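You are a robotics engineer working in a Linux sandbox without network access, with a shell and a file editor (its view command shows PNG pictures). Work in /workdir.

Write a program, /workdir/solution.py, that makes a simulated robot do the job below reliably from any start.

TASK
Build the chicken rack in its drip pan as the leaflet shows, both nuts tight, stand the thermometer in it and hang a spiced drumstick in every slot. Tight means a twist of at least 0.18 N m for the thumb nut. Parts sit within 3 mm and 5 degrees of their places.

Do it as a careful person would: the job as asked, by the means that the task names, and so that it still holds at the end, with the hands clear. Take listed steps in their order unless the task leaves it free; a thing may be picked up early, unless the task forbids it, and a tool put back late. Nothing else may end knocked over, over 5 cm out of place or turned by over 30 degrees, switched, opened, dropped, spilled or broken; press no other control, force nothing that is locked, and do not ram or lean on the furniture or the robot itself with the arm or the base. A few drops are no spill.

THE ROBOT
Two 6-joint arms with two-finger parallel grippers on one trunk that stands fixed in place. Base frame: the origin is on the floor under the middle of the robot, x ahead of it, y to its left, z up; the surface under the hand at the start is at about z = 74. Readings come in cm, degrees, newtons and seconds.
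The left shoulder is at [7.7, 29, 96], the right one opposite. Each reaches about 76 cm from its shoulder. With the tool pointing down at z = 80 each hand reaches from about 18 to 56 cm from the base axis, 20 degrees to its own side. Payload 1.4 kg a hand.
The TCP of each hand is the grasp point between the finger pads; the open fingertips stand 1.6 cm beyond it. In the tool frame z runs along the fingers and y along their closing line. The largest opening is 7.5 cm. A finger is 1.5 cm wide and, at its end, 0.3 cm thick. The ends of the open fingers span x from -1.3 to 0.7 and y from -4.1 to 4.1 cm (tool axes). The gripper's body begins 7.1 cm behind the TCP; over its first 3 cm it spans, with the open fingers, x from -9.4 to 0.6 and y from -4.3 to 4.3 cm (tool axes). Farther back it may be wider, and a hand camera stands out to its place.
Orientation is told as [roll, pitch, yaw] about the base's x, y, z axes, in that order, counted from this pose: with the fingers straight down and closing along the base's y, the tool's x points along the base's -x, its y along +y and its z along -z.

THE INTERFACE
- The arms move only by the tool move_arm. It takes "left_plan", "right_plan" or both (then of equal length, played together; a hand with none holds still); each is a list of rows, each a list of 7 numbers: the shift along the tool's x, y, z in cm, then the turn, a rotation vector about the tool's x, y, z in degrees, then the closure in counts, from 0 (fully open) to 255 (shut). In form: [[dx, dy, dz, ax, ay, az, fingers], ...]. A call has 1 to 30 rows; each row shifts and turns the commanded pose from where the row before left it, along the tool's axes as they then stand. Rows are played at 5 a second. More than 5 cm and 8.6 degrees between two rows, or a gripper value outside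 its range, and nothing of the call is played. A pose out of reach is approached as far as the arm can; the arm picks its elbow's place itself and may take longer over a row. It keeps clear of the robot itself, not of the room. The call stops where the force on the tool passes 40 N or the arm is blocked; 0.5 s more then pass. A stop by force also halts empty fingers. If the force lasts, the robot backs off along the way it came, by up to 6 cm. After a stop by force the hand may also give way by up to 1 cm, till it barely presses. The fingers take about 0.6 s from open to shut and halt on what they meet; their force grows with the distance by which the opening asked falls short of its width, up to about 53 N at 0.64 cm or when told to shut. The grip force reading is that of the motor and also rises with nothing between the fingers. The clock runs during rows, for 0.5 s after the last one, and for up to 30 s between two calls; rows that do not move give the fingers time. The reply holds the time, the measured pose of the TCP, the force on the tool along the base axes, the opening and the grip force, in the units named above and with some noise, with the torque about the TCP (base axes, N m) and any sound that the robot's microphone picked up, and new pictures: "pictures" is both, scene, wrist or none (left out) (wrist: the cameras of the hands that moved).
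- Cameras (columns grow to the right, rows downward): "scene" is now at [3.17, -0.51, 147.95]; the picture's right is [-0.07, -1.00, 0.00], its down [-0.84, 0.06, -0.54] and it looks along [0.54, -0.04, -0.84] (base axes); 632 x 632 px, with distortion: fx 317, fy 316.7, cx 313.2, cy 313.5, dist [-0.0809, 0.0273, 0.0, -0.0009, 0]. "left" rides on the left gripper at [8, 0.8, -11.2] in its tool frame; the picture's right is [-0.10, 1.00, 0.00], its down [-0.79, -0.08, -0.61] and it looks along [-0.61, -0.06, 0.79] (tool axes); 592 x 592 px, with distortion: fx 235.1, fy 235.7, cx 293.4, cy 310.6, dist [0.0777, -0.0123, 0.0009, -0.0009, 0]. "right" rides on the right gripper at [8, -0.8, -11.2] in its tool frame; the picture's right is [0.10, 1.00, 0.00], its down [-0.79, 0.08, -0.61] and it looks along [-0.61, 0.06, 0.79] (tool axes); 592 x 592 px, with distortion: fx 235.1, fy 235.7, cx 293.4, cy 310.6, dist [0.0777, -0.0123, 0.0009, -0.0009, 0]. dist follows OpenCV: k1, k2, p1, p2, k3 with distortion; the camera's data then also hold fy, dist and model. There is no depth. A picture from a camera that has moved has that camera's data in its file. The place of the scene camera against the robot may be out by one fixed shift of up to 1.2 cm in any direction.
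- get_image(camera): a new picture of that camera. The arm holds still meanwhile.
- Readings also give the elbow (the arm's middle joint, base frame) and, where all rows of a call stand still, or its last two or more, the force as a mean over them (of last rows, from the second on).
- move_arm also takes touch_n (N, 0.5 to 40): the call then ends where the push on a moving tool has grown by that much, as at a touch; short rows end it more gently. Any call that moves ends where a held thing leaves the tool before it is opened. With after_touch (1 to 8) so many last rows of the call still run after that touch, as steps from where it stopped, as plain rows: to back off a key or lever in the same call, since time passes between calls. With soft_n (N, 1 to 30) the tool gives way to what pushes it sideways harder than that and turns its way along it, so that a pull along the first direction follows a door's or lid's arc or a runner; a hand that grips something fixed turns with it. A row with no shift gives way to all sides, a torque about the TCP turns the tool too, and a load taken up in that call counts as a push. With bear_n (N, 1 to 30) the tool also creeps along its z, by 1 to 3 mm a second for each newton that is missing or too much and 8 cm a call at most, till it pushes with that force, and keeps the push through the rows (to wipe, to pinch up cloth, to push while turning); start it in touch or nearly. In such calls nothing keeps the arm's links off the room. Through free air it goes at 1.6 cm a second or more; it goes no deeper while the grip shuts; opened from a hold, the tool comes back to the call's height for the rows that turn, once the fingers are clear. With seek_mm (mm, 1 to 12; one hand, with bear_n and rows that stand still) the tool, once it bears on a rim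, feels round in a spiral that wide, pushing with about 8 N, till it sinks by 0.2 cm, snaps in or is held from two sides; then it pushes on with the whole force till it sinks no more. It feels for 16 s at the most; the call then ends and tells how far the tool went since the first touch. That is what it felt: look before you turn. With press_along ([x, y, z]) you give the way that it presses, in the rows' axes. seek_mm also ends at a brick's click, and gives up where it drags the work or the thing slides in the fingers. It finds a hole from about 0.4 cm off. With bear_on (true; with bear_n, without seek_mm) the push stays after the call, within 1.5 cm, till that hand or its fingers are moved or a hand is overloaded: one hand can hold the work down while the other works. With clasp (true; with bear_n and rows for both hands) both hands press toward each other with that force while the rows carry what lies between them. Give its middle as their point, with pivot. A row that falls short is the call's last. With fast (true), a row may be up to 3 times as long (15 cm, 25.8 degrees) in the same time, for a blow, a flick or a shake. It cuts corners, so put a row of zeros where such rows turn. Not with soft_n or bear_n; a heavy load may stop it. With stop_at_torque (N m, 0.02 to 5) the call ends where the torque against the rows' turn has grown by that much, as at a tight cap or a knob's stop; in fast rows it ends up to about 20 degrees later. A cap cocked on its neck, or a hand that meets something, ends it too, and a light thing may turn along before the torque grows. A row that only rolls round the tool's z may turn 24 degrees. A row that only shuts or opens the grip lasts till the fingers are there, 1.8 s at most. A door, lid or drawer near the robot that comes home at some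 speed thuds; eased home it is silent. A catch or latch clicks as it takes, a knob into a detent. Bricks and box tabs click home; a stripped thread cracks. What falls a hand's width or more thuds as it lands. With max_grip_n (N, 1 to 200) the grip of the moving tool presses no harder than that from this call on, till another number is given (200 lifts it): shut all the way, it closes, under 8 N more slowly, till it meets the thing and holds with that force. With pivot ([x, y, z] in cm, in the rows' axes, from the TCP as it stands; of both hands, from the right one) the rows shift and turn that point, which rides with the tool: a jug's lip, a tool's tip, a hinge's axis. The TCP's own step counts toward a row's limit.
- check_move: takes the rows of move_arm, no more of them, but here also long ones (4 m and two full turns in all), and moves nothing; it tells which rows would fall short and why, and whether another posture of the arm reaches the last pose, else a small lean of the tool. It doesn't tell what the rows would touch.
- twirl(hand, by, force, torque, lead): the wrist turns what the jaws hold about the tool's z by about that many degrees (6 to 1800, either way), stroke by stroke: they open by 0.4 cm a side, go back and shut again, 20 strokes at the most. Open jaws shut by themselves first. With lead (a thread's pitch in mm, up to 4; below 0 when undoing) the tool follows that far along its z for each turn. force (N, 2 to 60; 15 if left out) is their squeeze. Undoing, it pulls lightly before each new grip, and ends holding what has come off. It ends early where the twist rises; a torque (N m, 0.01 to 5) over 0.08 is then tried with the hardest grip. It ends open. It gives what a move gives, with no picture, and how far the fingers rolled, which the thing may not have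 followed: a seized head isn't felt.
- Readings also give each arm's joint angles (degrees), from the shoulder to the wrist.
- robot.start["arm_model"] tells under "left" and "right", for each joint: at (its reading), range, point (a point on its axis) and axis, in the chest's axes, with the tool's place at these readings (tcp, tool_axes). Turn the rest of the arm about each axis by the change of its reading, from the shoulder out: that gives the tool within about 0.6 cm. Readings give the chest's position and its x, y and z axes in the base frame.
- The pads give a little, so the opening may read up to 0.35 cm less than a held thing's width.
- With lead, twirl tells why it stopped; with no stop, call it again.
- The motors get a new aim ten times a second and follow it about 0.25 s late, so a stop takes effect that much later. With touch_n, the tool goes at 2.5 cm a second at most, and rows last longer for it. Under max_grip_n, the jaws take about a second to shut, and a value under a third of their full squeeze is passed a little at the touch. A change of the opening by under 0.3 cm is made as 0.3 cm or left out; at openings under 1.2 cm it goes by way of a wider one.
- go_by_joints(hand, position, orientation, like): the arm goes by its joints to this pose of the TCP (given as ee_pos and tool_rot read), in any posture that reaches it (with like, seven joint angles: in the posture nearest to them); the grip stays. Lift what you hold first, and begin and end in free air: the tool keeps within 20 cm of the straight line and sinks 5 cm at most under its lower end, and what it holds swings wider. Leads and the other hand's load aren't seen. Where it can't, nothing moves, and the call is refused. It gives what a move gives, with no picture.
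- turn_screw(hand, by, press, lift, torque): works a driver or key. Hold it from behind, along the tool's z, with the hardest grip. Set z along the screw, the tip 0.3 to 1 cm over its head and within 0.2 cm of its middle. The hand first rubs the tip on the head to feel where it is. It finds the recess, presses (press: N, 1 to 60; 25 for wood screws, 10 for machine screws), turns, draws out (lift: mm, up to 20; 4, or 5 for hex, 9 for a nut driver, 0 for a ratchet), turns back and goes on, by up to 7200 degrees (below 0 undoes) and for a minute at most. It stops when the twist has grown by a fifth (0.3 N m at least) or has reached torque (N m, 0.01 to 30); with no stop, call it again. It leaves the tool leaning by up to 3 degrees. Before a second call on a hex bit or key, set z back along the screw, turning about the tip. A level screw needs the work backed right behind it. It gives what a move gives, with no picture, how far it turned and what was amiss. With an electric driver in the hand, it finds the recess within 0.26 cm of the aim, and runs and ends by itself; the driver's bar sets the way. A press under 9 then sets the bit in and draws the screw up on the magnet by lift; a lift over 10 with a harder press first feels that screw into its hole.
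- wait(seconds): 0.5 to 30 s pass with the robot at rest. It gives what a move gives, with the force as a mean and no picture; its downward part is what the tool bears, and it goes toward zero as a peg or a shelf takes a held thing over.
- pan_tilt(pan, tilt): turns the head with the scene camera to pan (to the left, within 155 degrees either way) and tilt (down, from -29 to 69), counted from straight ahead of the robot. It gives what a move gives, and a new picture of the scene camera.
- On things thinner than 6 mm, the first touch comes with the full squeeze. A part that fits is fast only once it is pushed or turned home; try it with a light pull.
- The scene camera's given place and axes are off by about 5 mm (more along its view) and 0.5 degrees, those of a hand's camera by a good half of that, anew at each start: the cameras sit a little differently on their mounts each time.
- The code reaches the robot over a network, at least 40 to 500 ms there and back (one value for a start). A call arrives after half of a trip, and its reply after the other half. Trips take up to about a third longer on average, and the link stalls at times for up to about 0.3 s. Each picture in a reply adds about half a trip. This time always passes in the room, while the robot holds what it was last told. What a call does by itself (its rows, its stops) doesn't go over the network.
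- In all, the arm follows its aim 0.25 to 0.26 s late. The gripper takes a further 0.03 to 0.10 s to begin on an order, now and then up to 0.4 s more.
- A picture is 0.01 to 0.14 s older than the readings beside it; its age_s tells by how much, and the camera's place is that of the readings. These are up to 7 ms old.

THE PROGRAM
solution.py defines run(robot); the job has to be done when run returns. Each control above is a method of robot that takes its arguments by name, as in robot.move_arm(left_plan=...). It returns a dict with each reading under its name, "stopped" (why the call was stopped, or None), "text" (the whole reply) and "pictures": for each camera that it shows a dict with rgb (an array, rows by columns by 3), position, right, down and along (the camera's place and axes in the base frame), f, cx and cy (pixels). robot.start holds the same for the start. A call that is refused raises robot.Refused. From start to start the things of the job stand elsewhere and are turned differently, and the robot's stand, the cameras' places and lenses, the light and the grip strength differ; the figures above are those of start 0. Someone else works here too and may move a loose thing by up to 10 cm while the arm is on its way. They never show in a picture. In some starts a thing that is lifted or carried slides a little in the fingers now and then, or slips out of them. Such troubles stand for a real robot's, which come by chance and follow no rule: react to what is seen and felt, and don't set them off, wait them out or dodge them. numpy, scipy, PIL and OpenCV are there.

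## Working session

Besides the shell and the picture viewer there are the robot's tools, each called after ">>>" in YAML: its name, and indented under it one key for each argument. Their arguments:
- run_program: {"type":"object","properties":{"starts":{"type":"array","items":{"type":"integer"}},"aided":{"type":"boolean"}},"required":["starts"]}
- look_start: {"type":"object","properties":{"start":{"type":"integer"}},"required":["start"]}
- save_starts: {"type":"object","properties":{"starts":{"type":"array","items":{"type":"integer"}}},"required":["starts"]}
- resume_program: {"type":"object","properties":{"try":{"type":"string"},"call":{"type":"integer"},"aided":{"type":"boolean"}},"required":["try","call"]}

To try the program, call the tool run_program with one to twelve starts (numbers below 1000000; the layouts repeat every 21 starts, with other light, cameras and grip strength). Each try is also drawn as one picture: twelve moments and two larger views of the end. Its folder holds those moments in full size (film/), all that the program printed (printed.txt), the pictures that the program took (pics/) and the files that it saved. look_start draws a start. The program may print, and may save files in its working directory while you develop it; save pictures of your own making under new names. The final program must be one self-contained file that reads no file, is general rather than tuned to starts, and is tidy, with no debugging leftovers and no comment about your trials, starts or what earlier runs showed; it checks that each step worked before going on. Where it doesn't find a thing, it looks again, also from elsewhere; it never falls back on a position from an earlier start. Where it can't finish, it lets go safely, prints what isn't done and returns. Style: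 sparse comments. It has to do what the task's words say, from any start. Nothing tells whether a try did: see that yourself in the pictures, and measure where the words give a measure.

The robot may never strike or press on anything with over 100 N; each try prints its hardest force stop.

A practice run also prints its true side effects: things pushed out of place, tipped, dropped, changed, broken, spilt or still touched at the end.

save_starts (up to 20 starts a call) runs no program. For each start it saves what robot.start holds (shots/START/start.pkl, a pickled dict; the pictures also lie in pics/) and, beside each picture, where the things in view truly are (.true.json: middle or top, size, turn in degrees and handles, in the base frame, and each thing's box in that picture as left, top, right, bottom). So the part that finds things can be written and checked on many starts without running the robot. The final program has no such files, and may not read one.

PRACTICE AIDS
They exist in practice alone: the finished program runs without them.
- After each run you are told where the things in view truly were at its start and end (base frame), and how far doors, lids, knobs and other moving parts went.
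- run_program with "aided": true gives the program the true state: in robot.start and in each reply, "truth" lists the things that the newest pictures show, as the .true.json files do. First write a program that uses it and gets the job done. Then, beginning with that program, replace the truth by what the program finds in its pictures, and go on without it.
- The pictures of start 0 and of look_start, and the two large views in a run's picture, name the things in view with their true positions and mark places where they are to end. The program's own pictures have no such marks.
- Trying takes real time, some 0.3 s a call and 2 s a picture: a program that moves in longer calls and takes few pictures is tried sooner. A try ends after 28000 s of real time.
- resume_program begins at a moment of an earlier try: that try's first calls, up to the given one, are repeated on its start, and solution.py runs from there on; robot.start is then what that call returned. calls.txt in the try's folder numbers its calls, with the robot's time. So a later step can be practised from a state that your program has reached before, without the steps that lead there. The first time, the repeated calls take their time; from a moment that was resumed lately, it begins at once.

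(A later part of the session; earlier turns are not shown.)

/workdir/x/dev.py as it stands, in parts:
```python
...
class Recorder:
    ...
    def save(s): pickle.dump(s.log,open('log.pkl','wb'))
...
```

View /workdir/runs/040_start174/film.png

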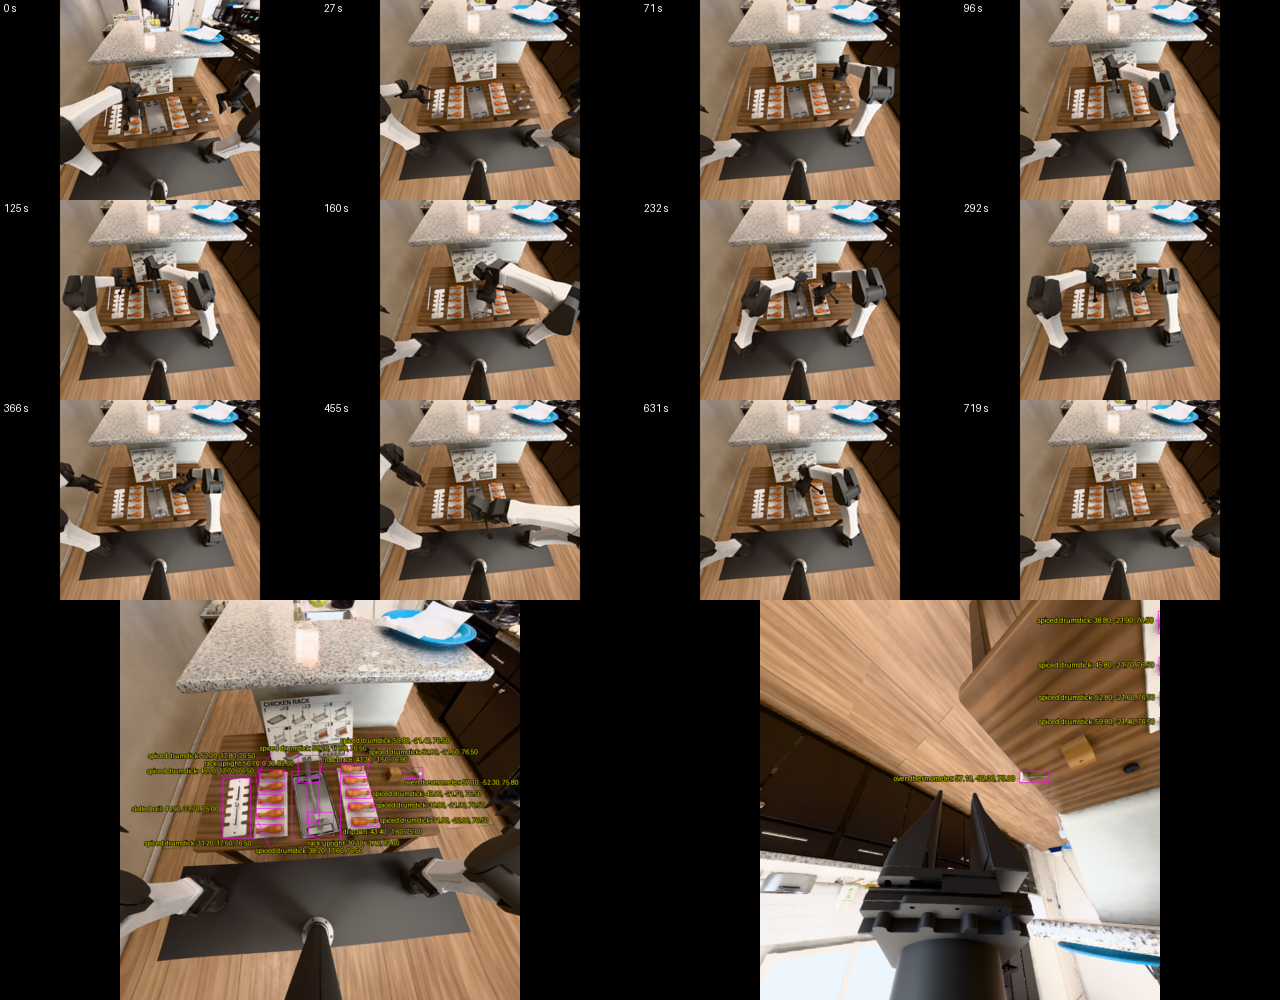

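```bash
cd /workdir && sed -n 1,270p src/l_job.py
```

```text
# ---------------------------------------------------------------- the job

RAIL = FLOOR + SHOULDER
BOSS = 2.0
HANG = PLATE - 4.48
KNOB_OUT = 3.4
ENTRY = (7.5, 5, KNOB_OUT + 0.3)
OVERRUN = 0.1  # a pushed knob ends this far ahead of the fingertips
NUT_TRAVEL = 0.6
PITCH = 0.1
FREE_TURN = 0.88 * 360 * NUT_TRAVEL / PITCH
SNUG, ENOUGH, TIGHT = 0.1, 0.23, 0.33
PAN_RANGE = (35.0, 47.0)
FRAME = ('upright', 'brace', 'rail', 'nut')
TRIES = 7


def bridging(T, half, near, far):
    """The pose T with its near and far ends raised."""
    return T @ pose((near + far) / 2 * Z, Ry(math.degrees((near - far) / (2 * half))))


class Job(Carrier):
    turned = FREE_TURN
    retrying = 0
    trouble = None
    looked_over = False

    def in_pan(self, *point):
        return self.world.pose(self.pan) @ pose(point)

    def post(self, end):
        return max(self.world.all('upright'), key=lambda t: end * t.local[0, 3])

    def across(self, height, level):
        """The pose midway between the uprights, as they stand at that height."""
        near, far = (apply(self.world.pose(self.post(end)), height * Z) for end in (-1, 1))
        T = self.in_pan(0, 0, level)
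        return pose(np.r_[(near + far)[:2] / 2, T[2, 3]], Rz(heading(far - near) - heading(T[:, 0])) @ T[:3, :3])

    def watch(self, arm, points, *unlike):
        """Brings up the other hand for a second view; gives both cameras."""
        other = self.arms[arm.other]
        self.face(other, points, 16, 35, 15, [np.mean(points, 0) - self.world.camera(arm.hand)[0][:3, 3], *unlike])
        return [arm.hand, other.hand]

    def descent(self, tip):
        """The line along which a tip of the held thing goes down: that of the shoulder alone, if it is steep enough."""
        rates = self.hop.arm.rates(apply(self.hop.thing.local, tip))[:3, 1]
        return rates / rates[2] if angle(rates / rates[2], Z) < 17 else Z

    def level(self, T, tip):
        """Takes a tip of the held thing up or down to its height in that pose; it may touch."""
        arm, point = self.hop.arm, apply(self.hop.thing.local, tip)
        if self.descent(tip) is Z:
            arm.glide(self.aim(T), 0.25, 0 * Z, point)
        else:
            arm.dip(self.miss(T, tip)[2], point)

    def hover(self, entry, aside, cameras, within, tip):
        """Sets a tip of the held thing just over its place in the entry pose, or a little aside."""
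        arm, thing, line = self.hop.arm, self.hop.thing, self.descent(tip)

        def place():
            return shifted(entry(), aside + 0.45 * line)

        if self.miss(place(), tip)[2] > 0:
            arm.glide(self.aim(place()), point=apply(thing.local, tip))
        else:
            self.level(place(), tip)
        for k in range(3):
            before = self.pan.local
            self.confirm(cameras, self.pan, thing)
            say('  over', self.miss(place(), tip))  # DEV
            if k and norm(gap(before, self.pan.local)) > 0.5 and norm(self.miss(place(), tip)[:2]) > 0.6:
                self.world.unsettle(thing, 0.3)
                raise Trouble('the %s drags the pan along' % thing.kind)
            if arm.settle(self.aim(place()), apply(thing.local, tip), within, line) < 2.5:
                break

    def seat(self, entry, cameras, within, tip=(0, 0, 0), size=(0.25, 0.25, 0), swing=0):
        """Lowers a tip of the held thing into the opening that it meets at the entry pose, feeling about if need be."""
        arm, thing = self.hop.arm, self.hop.thing

        def height():
            return self.miss(entry(), tip)[2]

        for attempt in range(7):
            self.hover(entry, 0.06 * math.sqrt(attempt) * (Rz(137 * attempt) @ X) * np.sign(size), cameras, within, tip)
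            for k in range(2):
                if height() > -0.35:
                    self.level(shifted(entry(), -0.55 * Z), tip)
                    say('  down', self.miss(entry(), tip), arm.force, self.descent(tip))  # DEV
                if height() > -0.2 and not k and (swing or attempt % 2 or self.descent(tip) is Z or not size[0]):
                    here = self.aim(shifted(entry(), (height() - 0.05) * Z))
                    arm.stir(here, apply(thing.local, tip), size, 0.6 + 0.1 * attempt, swing)
                    say('  stir', self.miss(entry(), tip), arm.force)  # DEV
            if height() < -0.3:
                self.confirm(cameras, self.pan, thing)
                say('  seen', self.miss(entry(), tip))  # DEV
                if height() < -0.25 and norm(self.miss(entry(), tip)[:2]) < 0.45:
                    return
        raise Trouble('the %s did not go in' % thing.kind)

    def check(self, thing, goal, cameras, tips, within):
        """Makes sure that a thing sits in its place."""
        world = self.world
        self.jostle()
        world.loosen(thing, (0.08, 0.08, 0.15, 1, 0.7, 0.5))
        for _ in range(2):
            self.confirm(cameras, self.pan, thing)
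            say('  left', *[gap(goal(), world.pose(thing), tip)[:3] for tip in tips])  # DEV
            if all((abs(gap(goal(), world.pose(thing), tip)[:3]) < within).all() for tip in tips):
                thing.done = True
                return thing
            world.unsettle(thing, 0.15)
        raise Trouble('the %s does not sit right' % thing.kind)

    def leave(self, goal, cameras, tips):
        return self.check(self.let_go(self.pan), goal, cameras, tips, 0.3)

    def review(self, thing):
        """Opens the step of a part again if it has been pushed out of its place."""
        before = thing.local
        self.seek(thing)
        thing.done &= bool(norm(gap(before, thing.local) / np.repeat([0.7, 5 + 15 * (thing.kind in ROUND)], 3)) < 1)
        if not thing.done:
            raise Trouble('the %s has left its place' % thing.kind)

    def jostle(self):
        """Allows for the play of the uprights in their seats."""
        for t in self.world.all('upright'):
            if t.done:
                self.world.loosen(t, (0.04, 0.04, 0, 0.03, 0.03, 0.3))

    def shift_pan(self, goal):
        world, T = self.world, self.world.pose(self.pan)
        way = [between(T, goal, 0.5), goal]
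        hop = cheapest(self.hops(self.pan, self.options(self.pan, [T, T], 1.6), self.options(self.pan, way, 1.0), way))
        if not hop:
            return
        self.take(hop)
        hop.arm.glide(self.aim(goal), 0.4, 2 * unit(gap(T, goal)[:3]))
        self.let_go()
        T = world.pose(self.pan)
        world.put(self.pan, pose((*T[:2, 3], TABLE), Rz(heading(T[:, 0]))), lying(0.4, 1.5))
        self.confirm([hop.arm.hand], self.pan)

    def place_pan(self):
        """Slides the pan along the table, if that is needed to reach all of the rack."""
        T = self.world.pose(self.pan)
        if self.pan.done or PAN_RANGE[0] < T[0, 3] < PAN_RANGE[1]:
            return
        if self.hop:
            self.discard()
        way = max(np.clip(T[0, 3], PAN_RANGE[0] + 3, PAN_RANGE[1] - 3), self.on_top(12.5, 0)[0]) - T[0, 3]
        goals = [shifted(T, way * Rz(a) @ X) for a in range(-20, 21, 5)]
        self.shift_pan(max(goals, key=lambda goal: room_for(self.world, self.pan, goal)))
        self.pan.done = True

    def fit_upright(self, end):
        def goal():
            return self.in_pan(end * SPAN, 0, FLOOR)

        arm = self.bring('upright', lambda: from_above(goal()))
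        cameras = self.watch(arm, apply(goal(), [(0, -4, 1), (0, 4, 1)]))
        self.confirm(cameras, self.pan, arm.load)
        self.seat(lambda: shifted(goal(), (SEAT - FLOOR) * Z), cameras, (0.07, 0.07, 0.25, 1, 1.5, 0.5))
        arm.glide(self.aim(goal()), 0.25, -Z)
        thing = self.leave(goal, cameras, [(0, -5, 0), (0, 5, 0), (0, 0, 8)])
        self.world.assume(thing, lambda T: [*T[:2, 2], T[2, 3] - FLOOR], [0.001, 0.001, 0.03])

    def fit_brace(self):
        def goal(near=0.0, far=0.0):
            return bridging(self.across(CHEEK, FLOOR + FOOT + 0.6), 12.5, near, far)

        def way():
            """Its near end goes up to the near upright first; the raised far end then swings in."""
            slanted = [pose((x - 12.85, 0, 2), Rz(a) @ Ry(-13)) @ pose(12.85 * X)
                       for x, a in ((1.8, 10), (0.13, 8), (0.13, 0))]
            return [goal() @ T for T in slanted + [pose(1.8 * Z), pose()]]

        for post in self.world.all('upright') * bool(self.retrying):
            self.review(post)
        arm = self.bring('brace', way)
        brace, outside = arm.load, self.miss(goal())[2] > 4
        # Between the uprights it cannot slide lengthwise, whatever the pictures suggest.
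        brace.free[0] = outside
        cameras = self.watch(arm, apply(goal(), [(-12, 0, 1), (-10, 0, 3)]), Z)
        for k in (1, 2) if outside else ():
            self.confirm(cameras, self.pan, brace)
            arm.glide(self.aim(way()[k]))
            if k == 1:
                arm.settle(self.aim(way()[k]), brace.local[:3, 3], (0.1, 0.3, 0.25, 2, 1, 1))
                brace.free[0] = 0
            say('  in', self.miss(way()[k]), arm.force)  # DEV
        self.confirm(cameras, self.pan, brace)
        self.seat(lambda: goal(1.1, 2.2), cameras, (0.12, 0.07, 0.25, 2, 0.8, 0.7), -12.5 * X, (0, 0.3, 0))
        arm.glide(shifted(arm.tool, -0.7 * Z), 0.25, 0 * Z)

        # Loose between the fingers and led from side to side, it drops into its far cradle too.
        low = shifted(arm.tool, goal()[:3, 1:3] @ (0.3 * Z - apply(inv(goal()) @ arm.tool, 1.2 * Z))[1:])
        with contextlib.suppress(Dropped):
            arm.jaws(arm.width + 0.37)
        for y in (0.6, -0.6, 0.9, -0.9, 0):
            for _ in range(2):
                with contextlib.suppress(Dropped):
                    arm.glide(shifted(low, y * goal()[:3, 1]), 0.15, 0 * Z)
                    break
        self.let_go(self.pan)
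        self.check_brace(brace, goal)

    def check_brace(self, brace, goal):
        """Tells from both sides whether each end lies in its cradle, on top of it or beside it."""
        self.world.put(brace, goal(), lying(0.1, 0.3), self.pan)
        for arm in sorted(self.arms.values(), key=lambda arm: -norm(gap(arm.tool, goal())[:3])):
            self.face(arm, apply(goal(), np.outer([-11, -6, 0, 6, 11], X)), 20, 35, 25, [X, Z])
        views = [self.picture(hand) for hand in HANDS]
        self.world.match(views, [], [brace])
        poses = [goal(near, far) @ pose((a + b) / 2 * Y, Rz(math.degrees((b - a) / 25)))
                 for (near, a), (far, b) in itertools.product([(0, 0), (1.1, 0), (0, 1.8), (0, -1.8)], repeat=2)]
        score, wrong = self.world.choose(views, brace, poses, 0.1 + 0.03 * self.retrying)
        say('  left', *[gap(goal(), self.world.pose(brace), tip)[:3] for tip in (-12 * X, 12 * X)])  # DEV
        brace.free[0], brace.lost = 0, score < SEEN + 0.2
        if wrong or brace.lost:
            raise Trouble('the brace does not sit right')
        brace.done = True

    def fit_rail(self):
        def goal():
            return self.across(STUD_TOP, RAIL)

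        def onto(end, near, far):
            T, top = bridging(goal(), SPAN, near, far), apply(self.world.pose(self.post(end)), STUD_TOP * Z)
            return shifted(T, (top - apply(T, end * SPAN * X)) * [1, 1, 0])

        arm, stud = self.bring('rail', lambda: from_above(goal())), STUD_TOP - SHOULDER
        cameras = self.watch(arm, apply(goal(), [(-SPAN, 0, 1), (-SPAN, 0, -2), (-12, 0, 4)]))
        self.confirm(cameras, self.pan, arm.load)
        self.seat(lambda: onto(-1, stud, stud + 1.3), cameras, (0.04, 0.04, 0.25, 2, 0.8, 0.4), -SPAN * X)
        cameras = self.watch(arm, apply(goal(), [(SPAN, 0, 1), (SPAN, 0, -2), (12, 0, 2.5)]))
        self.seat(lambda: onto(1, 0.3, stud), cameras, (0.04, 0.04, 0.25, 2, 0.6, 0.7), SPAN * X)
        arm.glide(self.aim(goal()), 0.25, -Z)
        self.leave(goal, cameras, [(x, y, 0) for x in (-SPAN, SPAN) for y in (-2, 2)])

    def rack_part(self, kind, point):
        parts = [t for t in self.world.all(kind) if t.known and t.parent is self.pan]
        return next((t for t in parts if norm(t.local[:3, 3] - point) < 2), None)

    def feel_stud(self, entry, cameras):
        """Rests the held nut on the stud, beside its hole; gives its height there."""
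        arm, nut = self.hop.arm, self.hop.thing
        self.hover(entry, 0.4 * Y, cameras, (0.15, 0.1, 0.3, 2, 2, 30), 0 * Z)
        for _ in range(2):
            self.level(shifted(entry(), 0.4 * Y - 0.55 * Z), 0 * Z)
        say('  felt', self.miss(entry()), arm.force)  # DEV
        if self.miss(entry())[2] < -0.42:
            self.world.unsettle(nut, 0.3)
            raise Trouble('the nut does not meet its stud')
        self.world.unsettle(nut, 0.08)
        self.world.assume(nut, lambda T: gap(entry(), arm.tool @ T)[2:3], [0.05])
        self.confirm(cameras, self.pan, nut)
        say('  felt', self.miss(entry()), arm.force)  # DEV
        return self.miss(entry())[2]

    def fit_nut(self, end):
        def goal(height=0.0):
            return pose(apply(self.world.pose(self.post(end)), (SHOULDER + PLATE + height) * Z))
```

```bash
cd /workdir && cat src/k_carry.py; sed -n 490,580p src/l_job.py
```

```text
# ---------------------------------------------------------------- taking and putting down

LIFT = 3.5
STALK = {'drumstick': SHANK, 'thermometer': -3}
SQUEEZE = {'drumstick': 18, 'thermometer': 30, 'nut': 30, 'pan': 40}
Hop = collections.namedtuple('Hop', 'cost thing arm grip take give way')


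def cheapest(hops):
    return min(hops, key=lambda hop: hop.cost, default=None)


def from_above(T):
    return [shifted(T, LIFT * Z), T]


class Carrier(Observer):
    hop = home = None

    def options(self, thing, way, slack, keys=None):
        grips = GRIPS[thing.kind]
        return {(arm, i): reach for arm in self.arms.values() for i, reach in reaches(
            arm, thing, way, slack, {i: g for i, g in enumerate(grips) if keys is None or (arm, i) in keys}).items()}

    def pickups(self, thing):
        """The ways to take a thing; the stalk of a far one may be met askew, as the closing fingers turn it."""
        T = self.world.pose(thing)
        found = (self.options(thing, from_above(T), 1.6) or self.options(thing, from_above(T), 0.9)
                 or self.options(thing, from_above(shifted(T, 0.8 * (thing.parent is self.pan) * Z)), 1.2))
        if thing.kind in STALK and len(found) < 8:
            point = STALK[thing.kind] * Z
            keys = {(arm, i) for arm in self.arms.values() for i, grip in enumerate(GRIPS[thing.kind])
                    if norm(apply(grip.pose, PAD) - point) < 0.5}
            for skew in (15, -15, 30, -30, 45, -45):
                turned = pose(apply(T, point), Rz(skew) @ T[:3, :3]) @ pose(-point)
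                for key, reach in self.options(thing, from_above(turned), 1.6 + abs(skew) / 15, keys).items():
                    reach = reach._replace(cost=reach.cost + abs(skew) / 25, spin=inv(T) @ turned @ reach.spin)
                    found[key] = min(reach, found.get(key, reach), key=lambda r: r.cost)
        return found

    @staticmethod
    def hops(thing, starts, ends, way):
        grips = GRIPS[thing.kind]
        return [Hop(take.cost + ends[arm, i].cost + grips[i].cost, thing, arm, grips[i], take, ends[arm, i], way)
                for (arm, i), take in starts.items() if (arm, i) in ends]

    def detour(self, thing, starts, ends):
        """A hop to a free place; if possible, one from which the next hop reaches the end."""
        T = self.world.pose(thing)
        rests = KINDS[thing.kind][2]
        rests = [rests[0], max(rests, key=lambda rest: rest[2, :3] @ T[2, :3])]
        found, good = [], 0
        for place in itertools.islice(resting_places(self.world, thing, rests), 150 * bool(starts)):
            way = from_above(place)
            onward = cheapest(self.hops(thing, self.options(thing, way, 1.6, ends), ends, way))
            if found and not onward:
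                continue
            hop = cheapest(self.hops(thing, starts, self.options(thing, way, 1.0, starts), way))
            if hop:
                cost = max(hop.cost, onward.cost) + 0.5 * onward.cost if onward else 99
                found.append(hop._replace(cost=cost + 1 + norm(gap(T, place)[:3]) / 40))
                good += bool(onward)
            if good == 8:
                break
        return found

    def make_way(self, thing):
        """Hops that set the block aside for a while, if it is the block that keeps the hand from a thing."""
        block = self.world.one('block')
        if thing is block or not block.known:
            return []
        block.known = False
        hindered = bool(self.pickups(thing))
        block.known = True
        if not hindered:
            return []
        if self.home is None:
            self.home = self.world.pose(block)
        starts, T = self.pickups(block), self.world.pose(thing)
        return [hop._replace(cost=hop.cost - min(norm(gap(T, hop.way[-1])[:3]), 32) / 3)
                for hop in self.detour(block, starts, starts)]

    def put_back(self):
        self.bring('block', lambda: from_above(self.home))
        self.set_down()
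        if norm(gap(self.home, self.world.pose(self.world.one('block'))) / np.repeat([2, 15], 3)) > 1:
            raise Trouble('the block is not back in its place')
        self.home = None

    def plan(self, things, way):
        """The best first hop toward the end of the way, for any one of the things."""
        ends = self.options(things[0], way, 1.0)
        if not ends:
            raise Trouble('the place of the %s is out of reach' % things[0].kind)
        starts = {t: self.pickups(t) for t in things}
        hops = [hop for t in things for hop in self.hops(t, starts[t], ends, way)]
        for t in sorted(things, key=lambda t: -len(starts[t])):
            if not hops or cheapest(hops).cost > 9:
                hops += self.detour(t, starts[t], ends)
        hops = hops or self.make_way(things[0])
        if not hops:
            things[0].lost = True
            raise Trouble('there is no grip on the %s' % things[0].kind)
        return cheapest(hops)

    def replan(self, way, swing=np.eye(4), raised=0.0):
        """The hop along that way with the grip as it is now, if there is one."""
        hop, clear = self.hop, [shifted(T, raised * Z) for T in way]
        grips = {0: hop.grip._replace(pose=inv(swing @ hop.thing.local))}
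        give = (reaches(hop.arm, hop.thing, clear, 1.0, grips) or reaches(hop.arm, hop.thing, clear, 2.2, grips)).get(0)
        if give:
            self.world.respin(hop.thing, inv(give.spin))
            self.hop = hop._replace(give=give, way=way)
        return give

    def slid(self, before):
        return norm(gap(before, self.hop.thing.local) / np.repeat([1, 12], 3)) > 0.6

    def aim(self, T):
        return T @ inv(self.hop.thing.local)

    def miss(self, T, tip=(0, 0, 0)):
        return gap(T, self.world.pose(self.hop.thing), tip)

    def take(self, hop):
        world, arm, thing = self.world, hop.arm, hop.thing

        def target(back):
            return shifted(world.pose(thing) @ hop.take.spin @ hop.grip.pose, back * hop.take.away)

        self.park(self.arms[arm.other])
        arm.jaws(hop.take.opening)
        arm.travel(arm.solve(target(BACK)))
        self.confirm([arm.hand], thing)
        arm.glide(target(2.2))
        self.confirm([arm.hand], thing)
        arm.settle(target(2.2), PAD, (0.25, 0.25, 0.4, 2, 2, 2))
        arm.glide(target(0))
        self.confirm([arm.hand], thing)
        arm.settle(target(0), PAD, (0.12, 0.12, 0.12, 1, 1, 1))
        if norm(gap(target(0), arm.tool, PAD)[:3]) > 0.7:
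            raise Trouble('the hand does not get to the %s' % thing.kind)
        arm.jaws(0, SQUEEZE.get(thing.kind, 200))
        if not -0.55 < arm.width - hop.grip.width < 0.3 + (thing.kind == 'drumstick'):
            thing.lost = True
            arm.jaws(hop.take.opening)
            raise Trouble('the fingers missed the %s' % thing.kind)
        skew = min(angle(hop.take.spin[:3, 2], Z), 50) / 8 * (thing.kind in STALK)
        world.hand_over(thing, arm.hand)
        world.respin(thing, hop.take.spin @ inv(hop.give.spin))
        play = np.array([0.04, 0.15, 0.04, 1, 0.5, 1]) * (1 + skew)
        world.loosen(thing, play, arm.tool[:3, :3], apply(arm.tool, PAD))
        middle = apply(hop.give.spin @ hop.grip.pose, PAD)
        world.assume(thing, lambda T: apply(T, middle)[1:2], [0.04])
        arm.expect(MASS[thing.kind])
        self.hop = hop

    def let_go(self, parent=None):
        hop, arm = self.hop, self.hop.arm
        arm.press(0 * Z)
        self.world.hand_over(hop.thing, parent)
        self.hop = None
        arm.jaws(max(hop.give.opening, arm.width + 0.9))
        arm.shift(BACK * hop.give.away)
        return hop.thing

    def set_down(self, swing=np.eye(4)):
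        world, arm, thing, (above, place) = self.world, self.hop.arm, self.hop.thing, self.hop.way
        arm.travel(arm.solve(self.aim(above) @ inv(swing)))
        planned = swing @ thing.local
        self.look([arm.hand], thing)
        if self.slid(planned) and not self.replan(self.hop.way):
            thing.local = planned
        arm.glide(self.aim(shifted(place, 0.4 * Z)))
        arm.dip(self.miss(place)[2] + 0.15, thing.local[:3, 3])
        self.let_go()
        world.put(thing, shifted(place, gap(place, thing.local)[:3] * [1, 1, 0]), lying(0.3, 3))
        self.confirm([arm.hand], thing)

    def draw_near(self):
        """Slides a thing that is only held askew to where it can be taken well."""
        world, arm, thing = self.world, self.hop.arm, self.hop.thing
        T = world.pose(thing)
        ways = [-8 * Rz(a) @ X for a in sorted(range(-40, 41, 10), key=abs)]
        way = max(ways, key=lambda way: min(1.5, room_for(world, thing, shifted(T, way))))
        with contextlib.suppress(Dropped):
            arm.glide(shifted(arm.tool, way + 0.2 * Z), push=0 * Z)
        self.let_go()
        self.seek(thing)

    def discard(self):
        """Sets down what is held at any free place; if need be, it swings level in the fingers as it lands."""
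        thing = self.hop.thing
        here, rests = self.world.pose(thing), KINDS[thing.kind][2]
        places = [T for some in (rests[:1], rests) for T in sorted(
            itertools.islice(resting_places(self.world, thing, some), 100), key=lambda T: norm(gap(here, T)[:3]))]
        for lean, raised, T in itertools.product((0, 20, -20, 40, -40, 60, -60), (0, 0.7), places):
            swing = pose(PAD, Ry(lean)) @ pose(-PAD)
            if self.replan([shifted(T, (LIFT + thing.shape.extent * abs(swing[0, 2])) * Z), T], swing, raised):
                return self.set_down(swing)
        raise Trouble('there is no place for the %s' % thing.kind)

    def candidates(self, kind, goal):
        """The loose things for a place: one that is in it already, else those on its side of the pan, else all."""
        world = self.world
        loose = [t for t in world.all(kind) if not t.done]
        if not any(t.known for t in loose):
            self.seek(loose[0])
        loose, across = [t for t in loose if t.known], inv(world.pose(self.pan))[1]
        return ([t for t in loose if norm(gap(world.pose(t), goal)[:3]) < 3]
                or [t for t in loose if (across @ goal)[3] * np.sign(across @ world.pose(t))[3] > 2] or loose)

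    def bring(self, kind, way):
        """Brings a loose thing of that kind to the start of a way, changing the grip on the table where needed."""
        for _ in range(6):
            if self.hop and not (self.hop.thing.kind == kind and self.replan(way())):
                self.discard()
            if not self.hop:
                stations = way()
                hop = self.plan(self.candidates(kind, stations[-1]), stations)
                self.take(hop)
                if kind == 'drumstick' and angle(hop.take.spin[:3, 2], Z) > 20:
                    self.draw_near()
                    continue
                inside = norm(self.miss(stations[-1])[:3]) < 3
                hop.arm.shift((1.8 if inside else LIFT) * Z)
                for T in stations[-2::-1] if inside and kind in STALK else ():
                    hop.arm.shift(-self.miss(T)[:3])
                taken = hop.thing.local
                self.confirm([hop.arm.hand], hop.thing)
                if self.slid(taken) and not self.replan(hop.way):
                    continue
                if hop.way is not stations:
                    self.set_down()
                    continue
            arm = self.hop.arm
            if norm(self.miss(way()[-2]) / np.repeat([1, 8], 3)) > 2.8:
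                arm.travel(arm.solve(self.aim(way()[0])))
            return arm
        raise Trouble('no grip on the %s leads to its place' % kind)

    def withdraw(self, arm):
        """Takes the hand out of a tight spot."""
        if arm.load:
            way = self.hop.way
            distances = [norm(self.miss(T)[:3]) for T in way]
            if min(distances) < 3:
                for T in way[:max(1, np.argmin(distances))][::-1]:
                    arm.glide(self.aim(T), push=0 * Z)
        elif arm.clearance([arm.q])[0] < 1.5:
            if arm.closure == 255:
                arm.jaws(arm.width + 1.2)
            ways = [share * Z - (1 - share) * arm.tool[:3, 2] for share in (0, 0.5, 1)]
            goals = np.array([shifted(arm.tool, 3 * unit(way)) for way in ways])
            Q = arm.solve(goals)
            arm.glide(goals[np.argmax(arm.clearance(Q) + np.minimum(spare(Q).min(1), 0))], push=0 * Z)

    def recover(self, dropped, afresh):
        """After trouble: frees the hands, and finds what has fallen or been moved."""
        world = self.world
        if self.hop:
            arm, thing, width = self.hop.arm, self.hop.thing, self.hop.grip.width
            with contextlib.suppress(Dropped):
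                arm.play([], 2)
            empty = arm.width < min(width - 0.6, 0.25) or width < 0.6 and (dropped or thing.lost)
            if empty or arm.closure < 255 or thing is self.pan:
                placed = thing is not self.pan and norm(gap(world.pose(self.pan), world.pose(thing))[:2] / (16, 8)) < 1
                world.hand_over(thing, self.pan if placed else None)
                thing.lost, self.hop = True, None
        for arm in self.arms.values():
            arm.mishaps.append(arm.q)
            with contextlib.suppress(Trouble):
                self.withdraw(arm)
        if self.hop and self.hop.thing.lost:
            thing, thing.lost = self.hop.thing, False
            seen = world.follow([self.picture(self.hop.arm.hand)], [thing], [0.5, 1, 1.5, 2] * 6)
            afresh |= seen.get(thing, 1) < SEEN + 0.1
        for thing in world.things:
            if thing.lost:
                self.seek(thing)
        if self.hop and afresh:
            self.discard()
        for _ in range(2):
            check(self.push_home(thing, goal))
            if off()[0] < 0.24:
                break
        thing.done = True

    def look_over(self):
        """Looks at the finished rack from both sides, and more closely at what does not show in its place."""
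        world = self.world
        for hand, arm in self.arms.items():
            row = [t for t in world.things if t.kind in STALK and t.done and SIDE[hand] * t.local[1, 3] > -1]
            self.park(self.arms[arm.other])
            self.face(arm, [self.in_pan(x, SIDE[hand] * 5, RAIL - 4)[:3, 3] for x in SLOTS], 22, 35, 15, [X, Z])
            self.confirm([hand], self.pan)
            edges = world.match([self.views[-1]], row, search=False)
            say('  over', np.array([edges[t][0] / max(edges[t][1], 1e-3) for t in row]))  # DEV
            for thing in row:
                if edges[thing][0] < SEEN * edges[thing][1] - 0.3:
                    self.review(thing)
        self.looked_over = True

    def steps(self):
        """The leaflet's steps: their names, the part and where it ends in the pan, and what does it."""
        ends, bind = {1: 'far', -1: 'near'}, functools.partial
        for end in (1, -1):
            yield 'the %s upright' % ends[end], 'upright', (end * SPAN, 0, FLOOR), bind(self.fit_upright, end)
        yield 'the brace', 'brace', (0, 0, FLOOR + FOOT + 0.6), self.fit_brace
        yield 'the rail', 'rail', (0, 0, RAIL), self.fit_rail
        for end in (-1, 1):
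            yield 'the %s nut' % ends[end], 'nut', (end * SPAN, 0, RAIL + PLATE), bind(self.fit_nut, end)
        yield 'the thermometer', 'thermometer', (0, 0, RAIL + BOSS - 2.95), self.fit_thermometer
        for n, (side, x) in enumerate(itertools.product((-1, 1), SLOTS[::-1]), 1):
            yield 'drumstick %d' % n, 'drumstick', (x, side * KNOB_OUT, RAIL + HANG), bind(self.hang_drumstick, side, x)

    def open_steps(self):
        parts = [(name, self.rack_part(kind, point), action) for name, kind, point, action in self.steps()]
        steps = {name: action for name, part, action in parts if not (part and part.done)}
        if not self.looked_over:
            steps['the last check'] = self.look_over
        if self.home is not None and 'the thermometer' not in steps:
            return {'putting back the block': self.put_back, **steps}
        return steps

    def attempt(self, action):
        try:
            action()
            return True
        except (Trouble, self.robot.Refused, ValueError, IndexError) as trouble:
            self.trouble = trouble
            say('TROUBLE', trouble, [f.name + str(f.lineno) for f in traceback.extract_tb(trouble.__traceback__)[1:] if f.name[-1] != '2'])  # DEV
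            return False

    def work(self):
        for hand in HANDS:
            self.world.see_fingers(self.world.view(hand, self.robot.start['pictures'][hand]))
        if any(self.attempt(self.survey) for _ in range(3)):
            for thing in self.world.things:
                if thing.kind in GRIPS and not thing.known:
                    self.attempt(functools.partial(self.seek, thing))
            self.build()

    def build(self):
        """Works through the steps; one that keeps failing is left out, unless the rack does not stand without it."""
        tries = collections.Counter()
        while True:
            steps = [step for step in self.open_steps().items() if tries[step[0]] < TRIES or step[0].endswith(FRAME)]
            if not steps or tries[steps[0][0]] == TRIES:
                break
            name, action = steps[0]
            self.retrying, tries[name] = tries[name], tries[name] + 1
            say('STEP', name, self.arms['right'].reply['time'], self.arms['left'].reply['time']); checkpoint(self, name)  # DEV
            if self.attempt(self.place_pan) and self.attempt(action):
                for arm in self.arms.values():
                    arm.mishaps.clear()
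            else:
                print('Trouble with %s: %s.' % (name, self.trouble))
                for _ in range(2):
                    if self.attempt(lambda: self.recover(isinstance(self.trouble, Dropped), self.retrying % 2)):
                        break
        for _ in range(3):
            if self.hop:
                self.attempt(self.discard)
        for arm in self.arms.values():
            self.attempt(functools.partial(self.park, arm))
```

```bash
cd /workdir && cat v/show.py; sed -n 1,3p runs/040_start174/calls.txt | cut -c1-200; cut -c1-150 runs/040_start174/calls.txt | sed -n 120,260p; ls runs/040_start174/pics | tr '\n' ' '
```

```text
# show.py run size call[:kind[:half]] ... : overlays of the logged world on logged pictures
exec(open('/workdir/v/lib.py').read())
def world_at(r):
    w=World(pickle.load(open('/workdir/shots/0/start.pkl','rb'))); (cam,p),=r['pictures'].items()
    things,w.x,rd=r['world'][:3]; w.q,w.side,w.width,w.head=rd
    for t,(k,par,loc) in zip(w.things,things): t.known,t.local,t.parent=k,loc,w.things[par] if isinstance(par,int) else par
    v=View(cam,p); v.readings=rd
    if len(r['world'])>3: w.mount=r['world'][3]
    return w,v
if __name__=='__main__':
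    want=[a.split(':') for a in sys.argv[3:]]; size=int(sys.argv[2]); R={}; ims=[]
    for n,kw,r in load_log(sys.argv[1],lambda n:str(n) in [a[0] for a in want]):
        for p in (r.get('pictures') or {}).values(): R[p['n']]=r
    for a in want:
        w,v=world_at(R[int(a[0])]); box=None
        if len(a)>1 and a[1]:
            k=a[1].split(','); t=(w.held('left') or w.held('right')) if k[0]=='h' else k[0] if k[0] in HANDS else w.all(k[0].rstrip('0123456789'))[int(k[0][-1]) if k[0][-1].isdigit() else 0]
            box=(*v.project(apply(inv(w.camera(v.camera)[0])@w.pose(t),[float(x) for x in k[1:]] or (0,0,0))),int(a[2]) if len(a)>2 else 100)
        ims.append(overlay(w,v,size,box,w.things if len(a)>3 else ()))
    sheet(ims,max(1,min(len(ims),1500//size)))
1 2.9 s move_arm
2 8.1 s move_arm
3 10.5 s move_arm
120 230.0 s move_arm
121 230.1 s get_image
122 230.2 s get_image
123 232.5 s move_arm
124 232.6 s get_image
125 232.7 s get_image
126 234.7 s move_arm
127 234.8 s get_image
128 234.9 s get_image
129 237.7 s move_arm
130 237.8 s get_image
131 238.0 s get_image
132 240.3 s move_arm
133 242.5 s move_arm
134 242.6 s get_image
135 242.7 s get_image
136 244.7 s move_arm
137 246.0 s move_arm
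138 248.6 s move_arm
139 251.4 s move_arm
140 254.4 s move_arm
141 257.6 s move_arm
142 260.1 s move_arm
143 261.1 s move_arm
144 261.9 s move_arm
145 264.5 s move_arm
146 267.8 s move_arm
147 270.9 s move_arm
148 275.1 s move_arm
149 275.2 s get_image
150 275.3 s get_image
151 281.7 s move_arm
152 281.9 s get_image
153 287.4 s move_arm
154 291.8 s move_arm
155 291.8 s get_image
156 295.5 s move_arm
157 295.6 s get_image
158 300.7 s move_arm
159 305.3 s move_arm
160 305.4 s get_image
161 310.5 s move_arm
162 310.6 s get_image
163 314.1 s move_arm
164 317.9 s move_arm
165 317.9 s get_image
166 323.0 s move_arm
167 327.2 s move_arm
168 328.4 s move_arm
169 333.1 s move_arm
170 335.0 s move_arm
171 335.1 s get_image
172 338.0 s move_arm
173 338.1 s get_image
174 340.1 s move_arm
175 342.1 s move_arm
176 342.2 s get_image
177 344.2 s move_arm
178 345.6 s move_arm
179 347.0 s move_arm
180 348.0 s move_arm
181 348.9 s move_arm
182 351.1 s move_arm
183 353.5 s move_arm
184 355.4 s move_arm
185 355.5 s get_image
186 362.0 s move_arm
187 362.1 s get_image
188 366.5 s move_arm
189 369.9 s move_arm
190 369.9 s get_image
191 373.1 s move_arm
192 376.3 s move_arm
193 376.4 s get_image
194 380.2 s move_arm
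195 380.2 s get_image
196 383.0 s move_arm
197 387.2 s move_arm
198 387.3 s get_image
199 391.9 s move_arm
200 395.9 s move_arm
201 397.2 s move_arm
202 399.9 s move_arm
203 405.1 s move_arm
204 405.1 s get_image
205 407.2 s move_arm
206 407.3 s get_image
207 409.3 s move_arm
208 409.4 s get_image
209 410.5 s move_arm
210 411.5 s move_arm
211 413.7 s move_arm
212 419.2 s move_arm
213 419.3 s get_image
214 423.0 s move_arm
215 423.0 s get_image
216 427.5 s move_arm
217 427.6 s get_image
218 432.0 s move_arm
219 435.8 s move_arm
220 435.8 s get_image
221 438.8 s move_arm
222 438.9 s get_image
223 442.6 s move_arm
224 448.8 s move_arm
225 450.2 s move_arm
226 450.3 s get_image
227 454.9 s move_arm
228 458.9 s move_arm
229 459.7 s move_arm
230 463.6 s move_arm
231 468.4 s move_arm
232 468.5 s get_image
233 470.6 s move_arm
234 470.7 s get_image
235 472.8 s move_arm
236 472.9 s get_image
237 474.9 s move_arm
238 476.7 s move_arm
239 477.7 s move_arm
240 478.6 s move_arm
241 480.9 s move_arm
242 484.1 s move_arm
243 488.7 s move_arm
244 488.8 s get_image
245 494.3 s move_arm
246 494.4 s get_image
247 498.2 s move_arm
248 501.6 s move_arm
249 501.8 s get_image
250 506.7 s move_arm
251 511.1 s move_arm
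252 511.2 s get_image
253 514.5 s move_arm
254 514.6 s get_image
255 517.7 s move_arm
256 521.1 s move_arm
257 521.1 s get_image
258 526.2 s move_arm
259 530.6 s move_arm
260 531.3 s move_arm
000_left.json 000_left.png 000_right.json 000_right.png 000_scene.json 000_scene.png 006_scene.json 006_scene.png 009_left.json 009_left.png 012_left.json 012_left.png 014_left.json 014_left.png 021_right.json 021_right.png 025_right.json 025_right.png 030_right.json 030_right.png 034_right.json 034_right.png 041_right.json 041_right.png 043_right.json 043_right.png 046_right.json 046_right.png 049_right.json 049_right.png 058_right.json 058_right.png 059_left.json 059_left.png 061_right.json 061_right.png 062_left.json 062_left.png 068_right.json 068_right.png 069_left.json 069_left.png 075_right.json 075_right.png 076_left.json 076_left.png 085_right.json 085_right.png 087_right.json 087_right.png 089_right.json 089_right.png 094_right.json 094_right.png 102_right.json 102_right.png 103_left.json 103_left.png 105_right.json 105_right.png 106_left.json 106_left.png 108_right.json 108_right.png 109_left.json 109_left.png 111_right.json 111_right.png 112_left.json 112_left.png 118_right.json 118_right.png 119_left.json 119_left.png 126_left.json 126_left.png 128_left.json 128_left.png 131_left.json 131_left.png 134_left.json 134_left.png 139_left.json 139_left.png 140_right.json 140_right.png 147_left.json 147_left.png 148_right.json 148_right.png 151_left.json 151_left.png 152_right.json 152_right.png 154_left.json 154_left.png 155_right.json 155_right.png 157_left.json 157_left.png 158_right.json 158_right.png 161_left.json 161_left.png 162_right.json 162_right.png 179_left.json 179_left.png 180_right.json 180_right.png 182_left.json 182_left.png 186_right.json 186_right.png 188_left.json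 188_left.png 191_left.json 191_left.png 194_right.json 194_right.png 197_right.json 197_right.png 204_right.json 204_right.png 206_right.json 206_right.png 209_right.json 209_right.png 219_right.json 219_right.png 221_right.json 221_right.png 225_left.json 225_left.png 228_left.json 228_left.png 230_right.json 230_right.png 234_right.json 234_right.png 240_left.json 240_left.png 242_left.json 242_left.png 245_left.json 245_left.png 250_right.json 250_right.png 252_right.json 252_right.png 254_left.json 254_left.png 258_left.json 258_left.png 260_right.json 260_right.png 264_right.json 264_right.png 271_right.json 271_right.png 273_right.json 273_right.png 275_right.json 275_right.png 284_right.json 284_right.png 286_right.json 286_right.png 289_left.json 289_left.png 293_left.json 293_left.png 295_right.json 295_right.png 298_right.json 298_right.png 305_left.json 305_left.png 307_left.json 307_left.png 309_left.json 309_left.png 316_right.json 316_right.png 318_right.json 318_right.png 322_left.json 322_left.png 325_left.json 325_left.png 327_right.json 327_right.png 330_right.json 330_right.png 337_right.json 337_right.png 339_right.json 339_right.png 342_right.json 342_right.png 353_right.json 353_right.png 357_right.json 357_right.png 360_left.json 360_left.png 362_left.json 362_left.png 364_right.json 364_right.png 367_right.json 367_right.png 374_left.json 374_left.png 376_left.json 376_left.png 379_left.json 379_left.png 386_right.json 386_right.png 389_right.json 389_right.png 
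```

```bash
cd /workdir && cat > v/ps.py <<'E'
# ps.py run cols size name[:x,y,half] ... -> v/a.png
import sys
from PIL import Image, ImageDraw
run,cols,size=sys.argv[1],int(sys.argv[2]),int(sys.argv[3]); ims=[]
for a in sys.argv[4:]:
    n,*b=a.split(':'); im=Image.open(f'/workdir/runs/{run}/pics/{n}.png').convert('RGB')
    if b:
        x,y,h=map(int,b[0].split(',')); im=im.crop((x-h,y-h,x+h,y+h))
    im=im.resize((size,size),Image.LANCZOS); ImageDraw.Draw(im).text((4,4),n,fill=(255,255,0)); ims.append(im)
S=Image.new('RGB',(cols*size,-(-len(ims)//cols)*size))
for i,im in enumerate(ims): S.paste(im,(i%cols*size,i//cols*size))
S.save('/workdir/v/a.png')
E
python v/ps.py 040_start174 3 500 161_left 162_right 179_left 180_right 204_right 209_right; grep -n "brace" src/b_shape.py src/c_parts.py src/f_world.py src/g_find.py src/i_grasp.py src/j_look.py src/e_vision.py
```

```text
src/c_parts.py:65:def brace_shape():
src/c_parts.py:173:SHAPES = {'pan': pan_shape(), 'upright': upright_shape(), 'brace': brace_shape(), 'rail': rail_shape(),
src/f_world.py:19:MASS = {'pan': 0, 'upright': 0.15, 'brace': 0.1, 'rail': 0.4, 'drumstick': 0.08, 'thermometer': 0.03, 'nut': 0.01,
src/g_find.py:12:    'brace': ('grey', 180, [pose(0.6 * Z)]),
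src/i_grasp.py:23:    'brace': [((x, 0, 0.1), Y, 1.2, [1.1, 1.3], x / 3) for x in (0, 3, 6, 9)],
src/i_grasp.py:41:    return [pose(R=Rz(a) @ Rx(b)) for a in (0, 180) for b in ((0, 90, 180, 270) if kind == 'brace' else (0,))]
src/j_look.py:7:LARGE = ('leaflet', 'board', 'drumstick', 'pan', 'rail', 'brace', 'upright')
```

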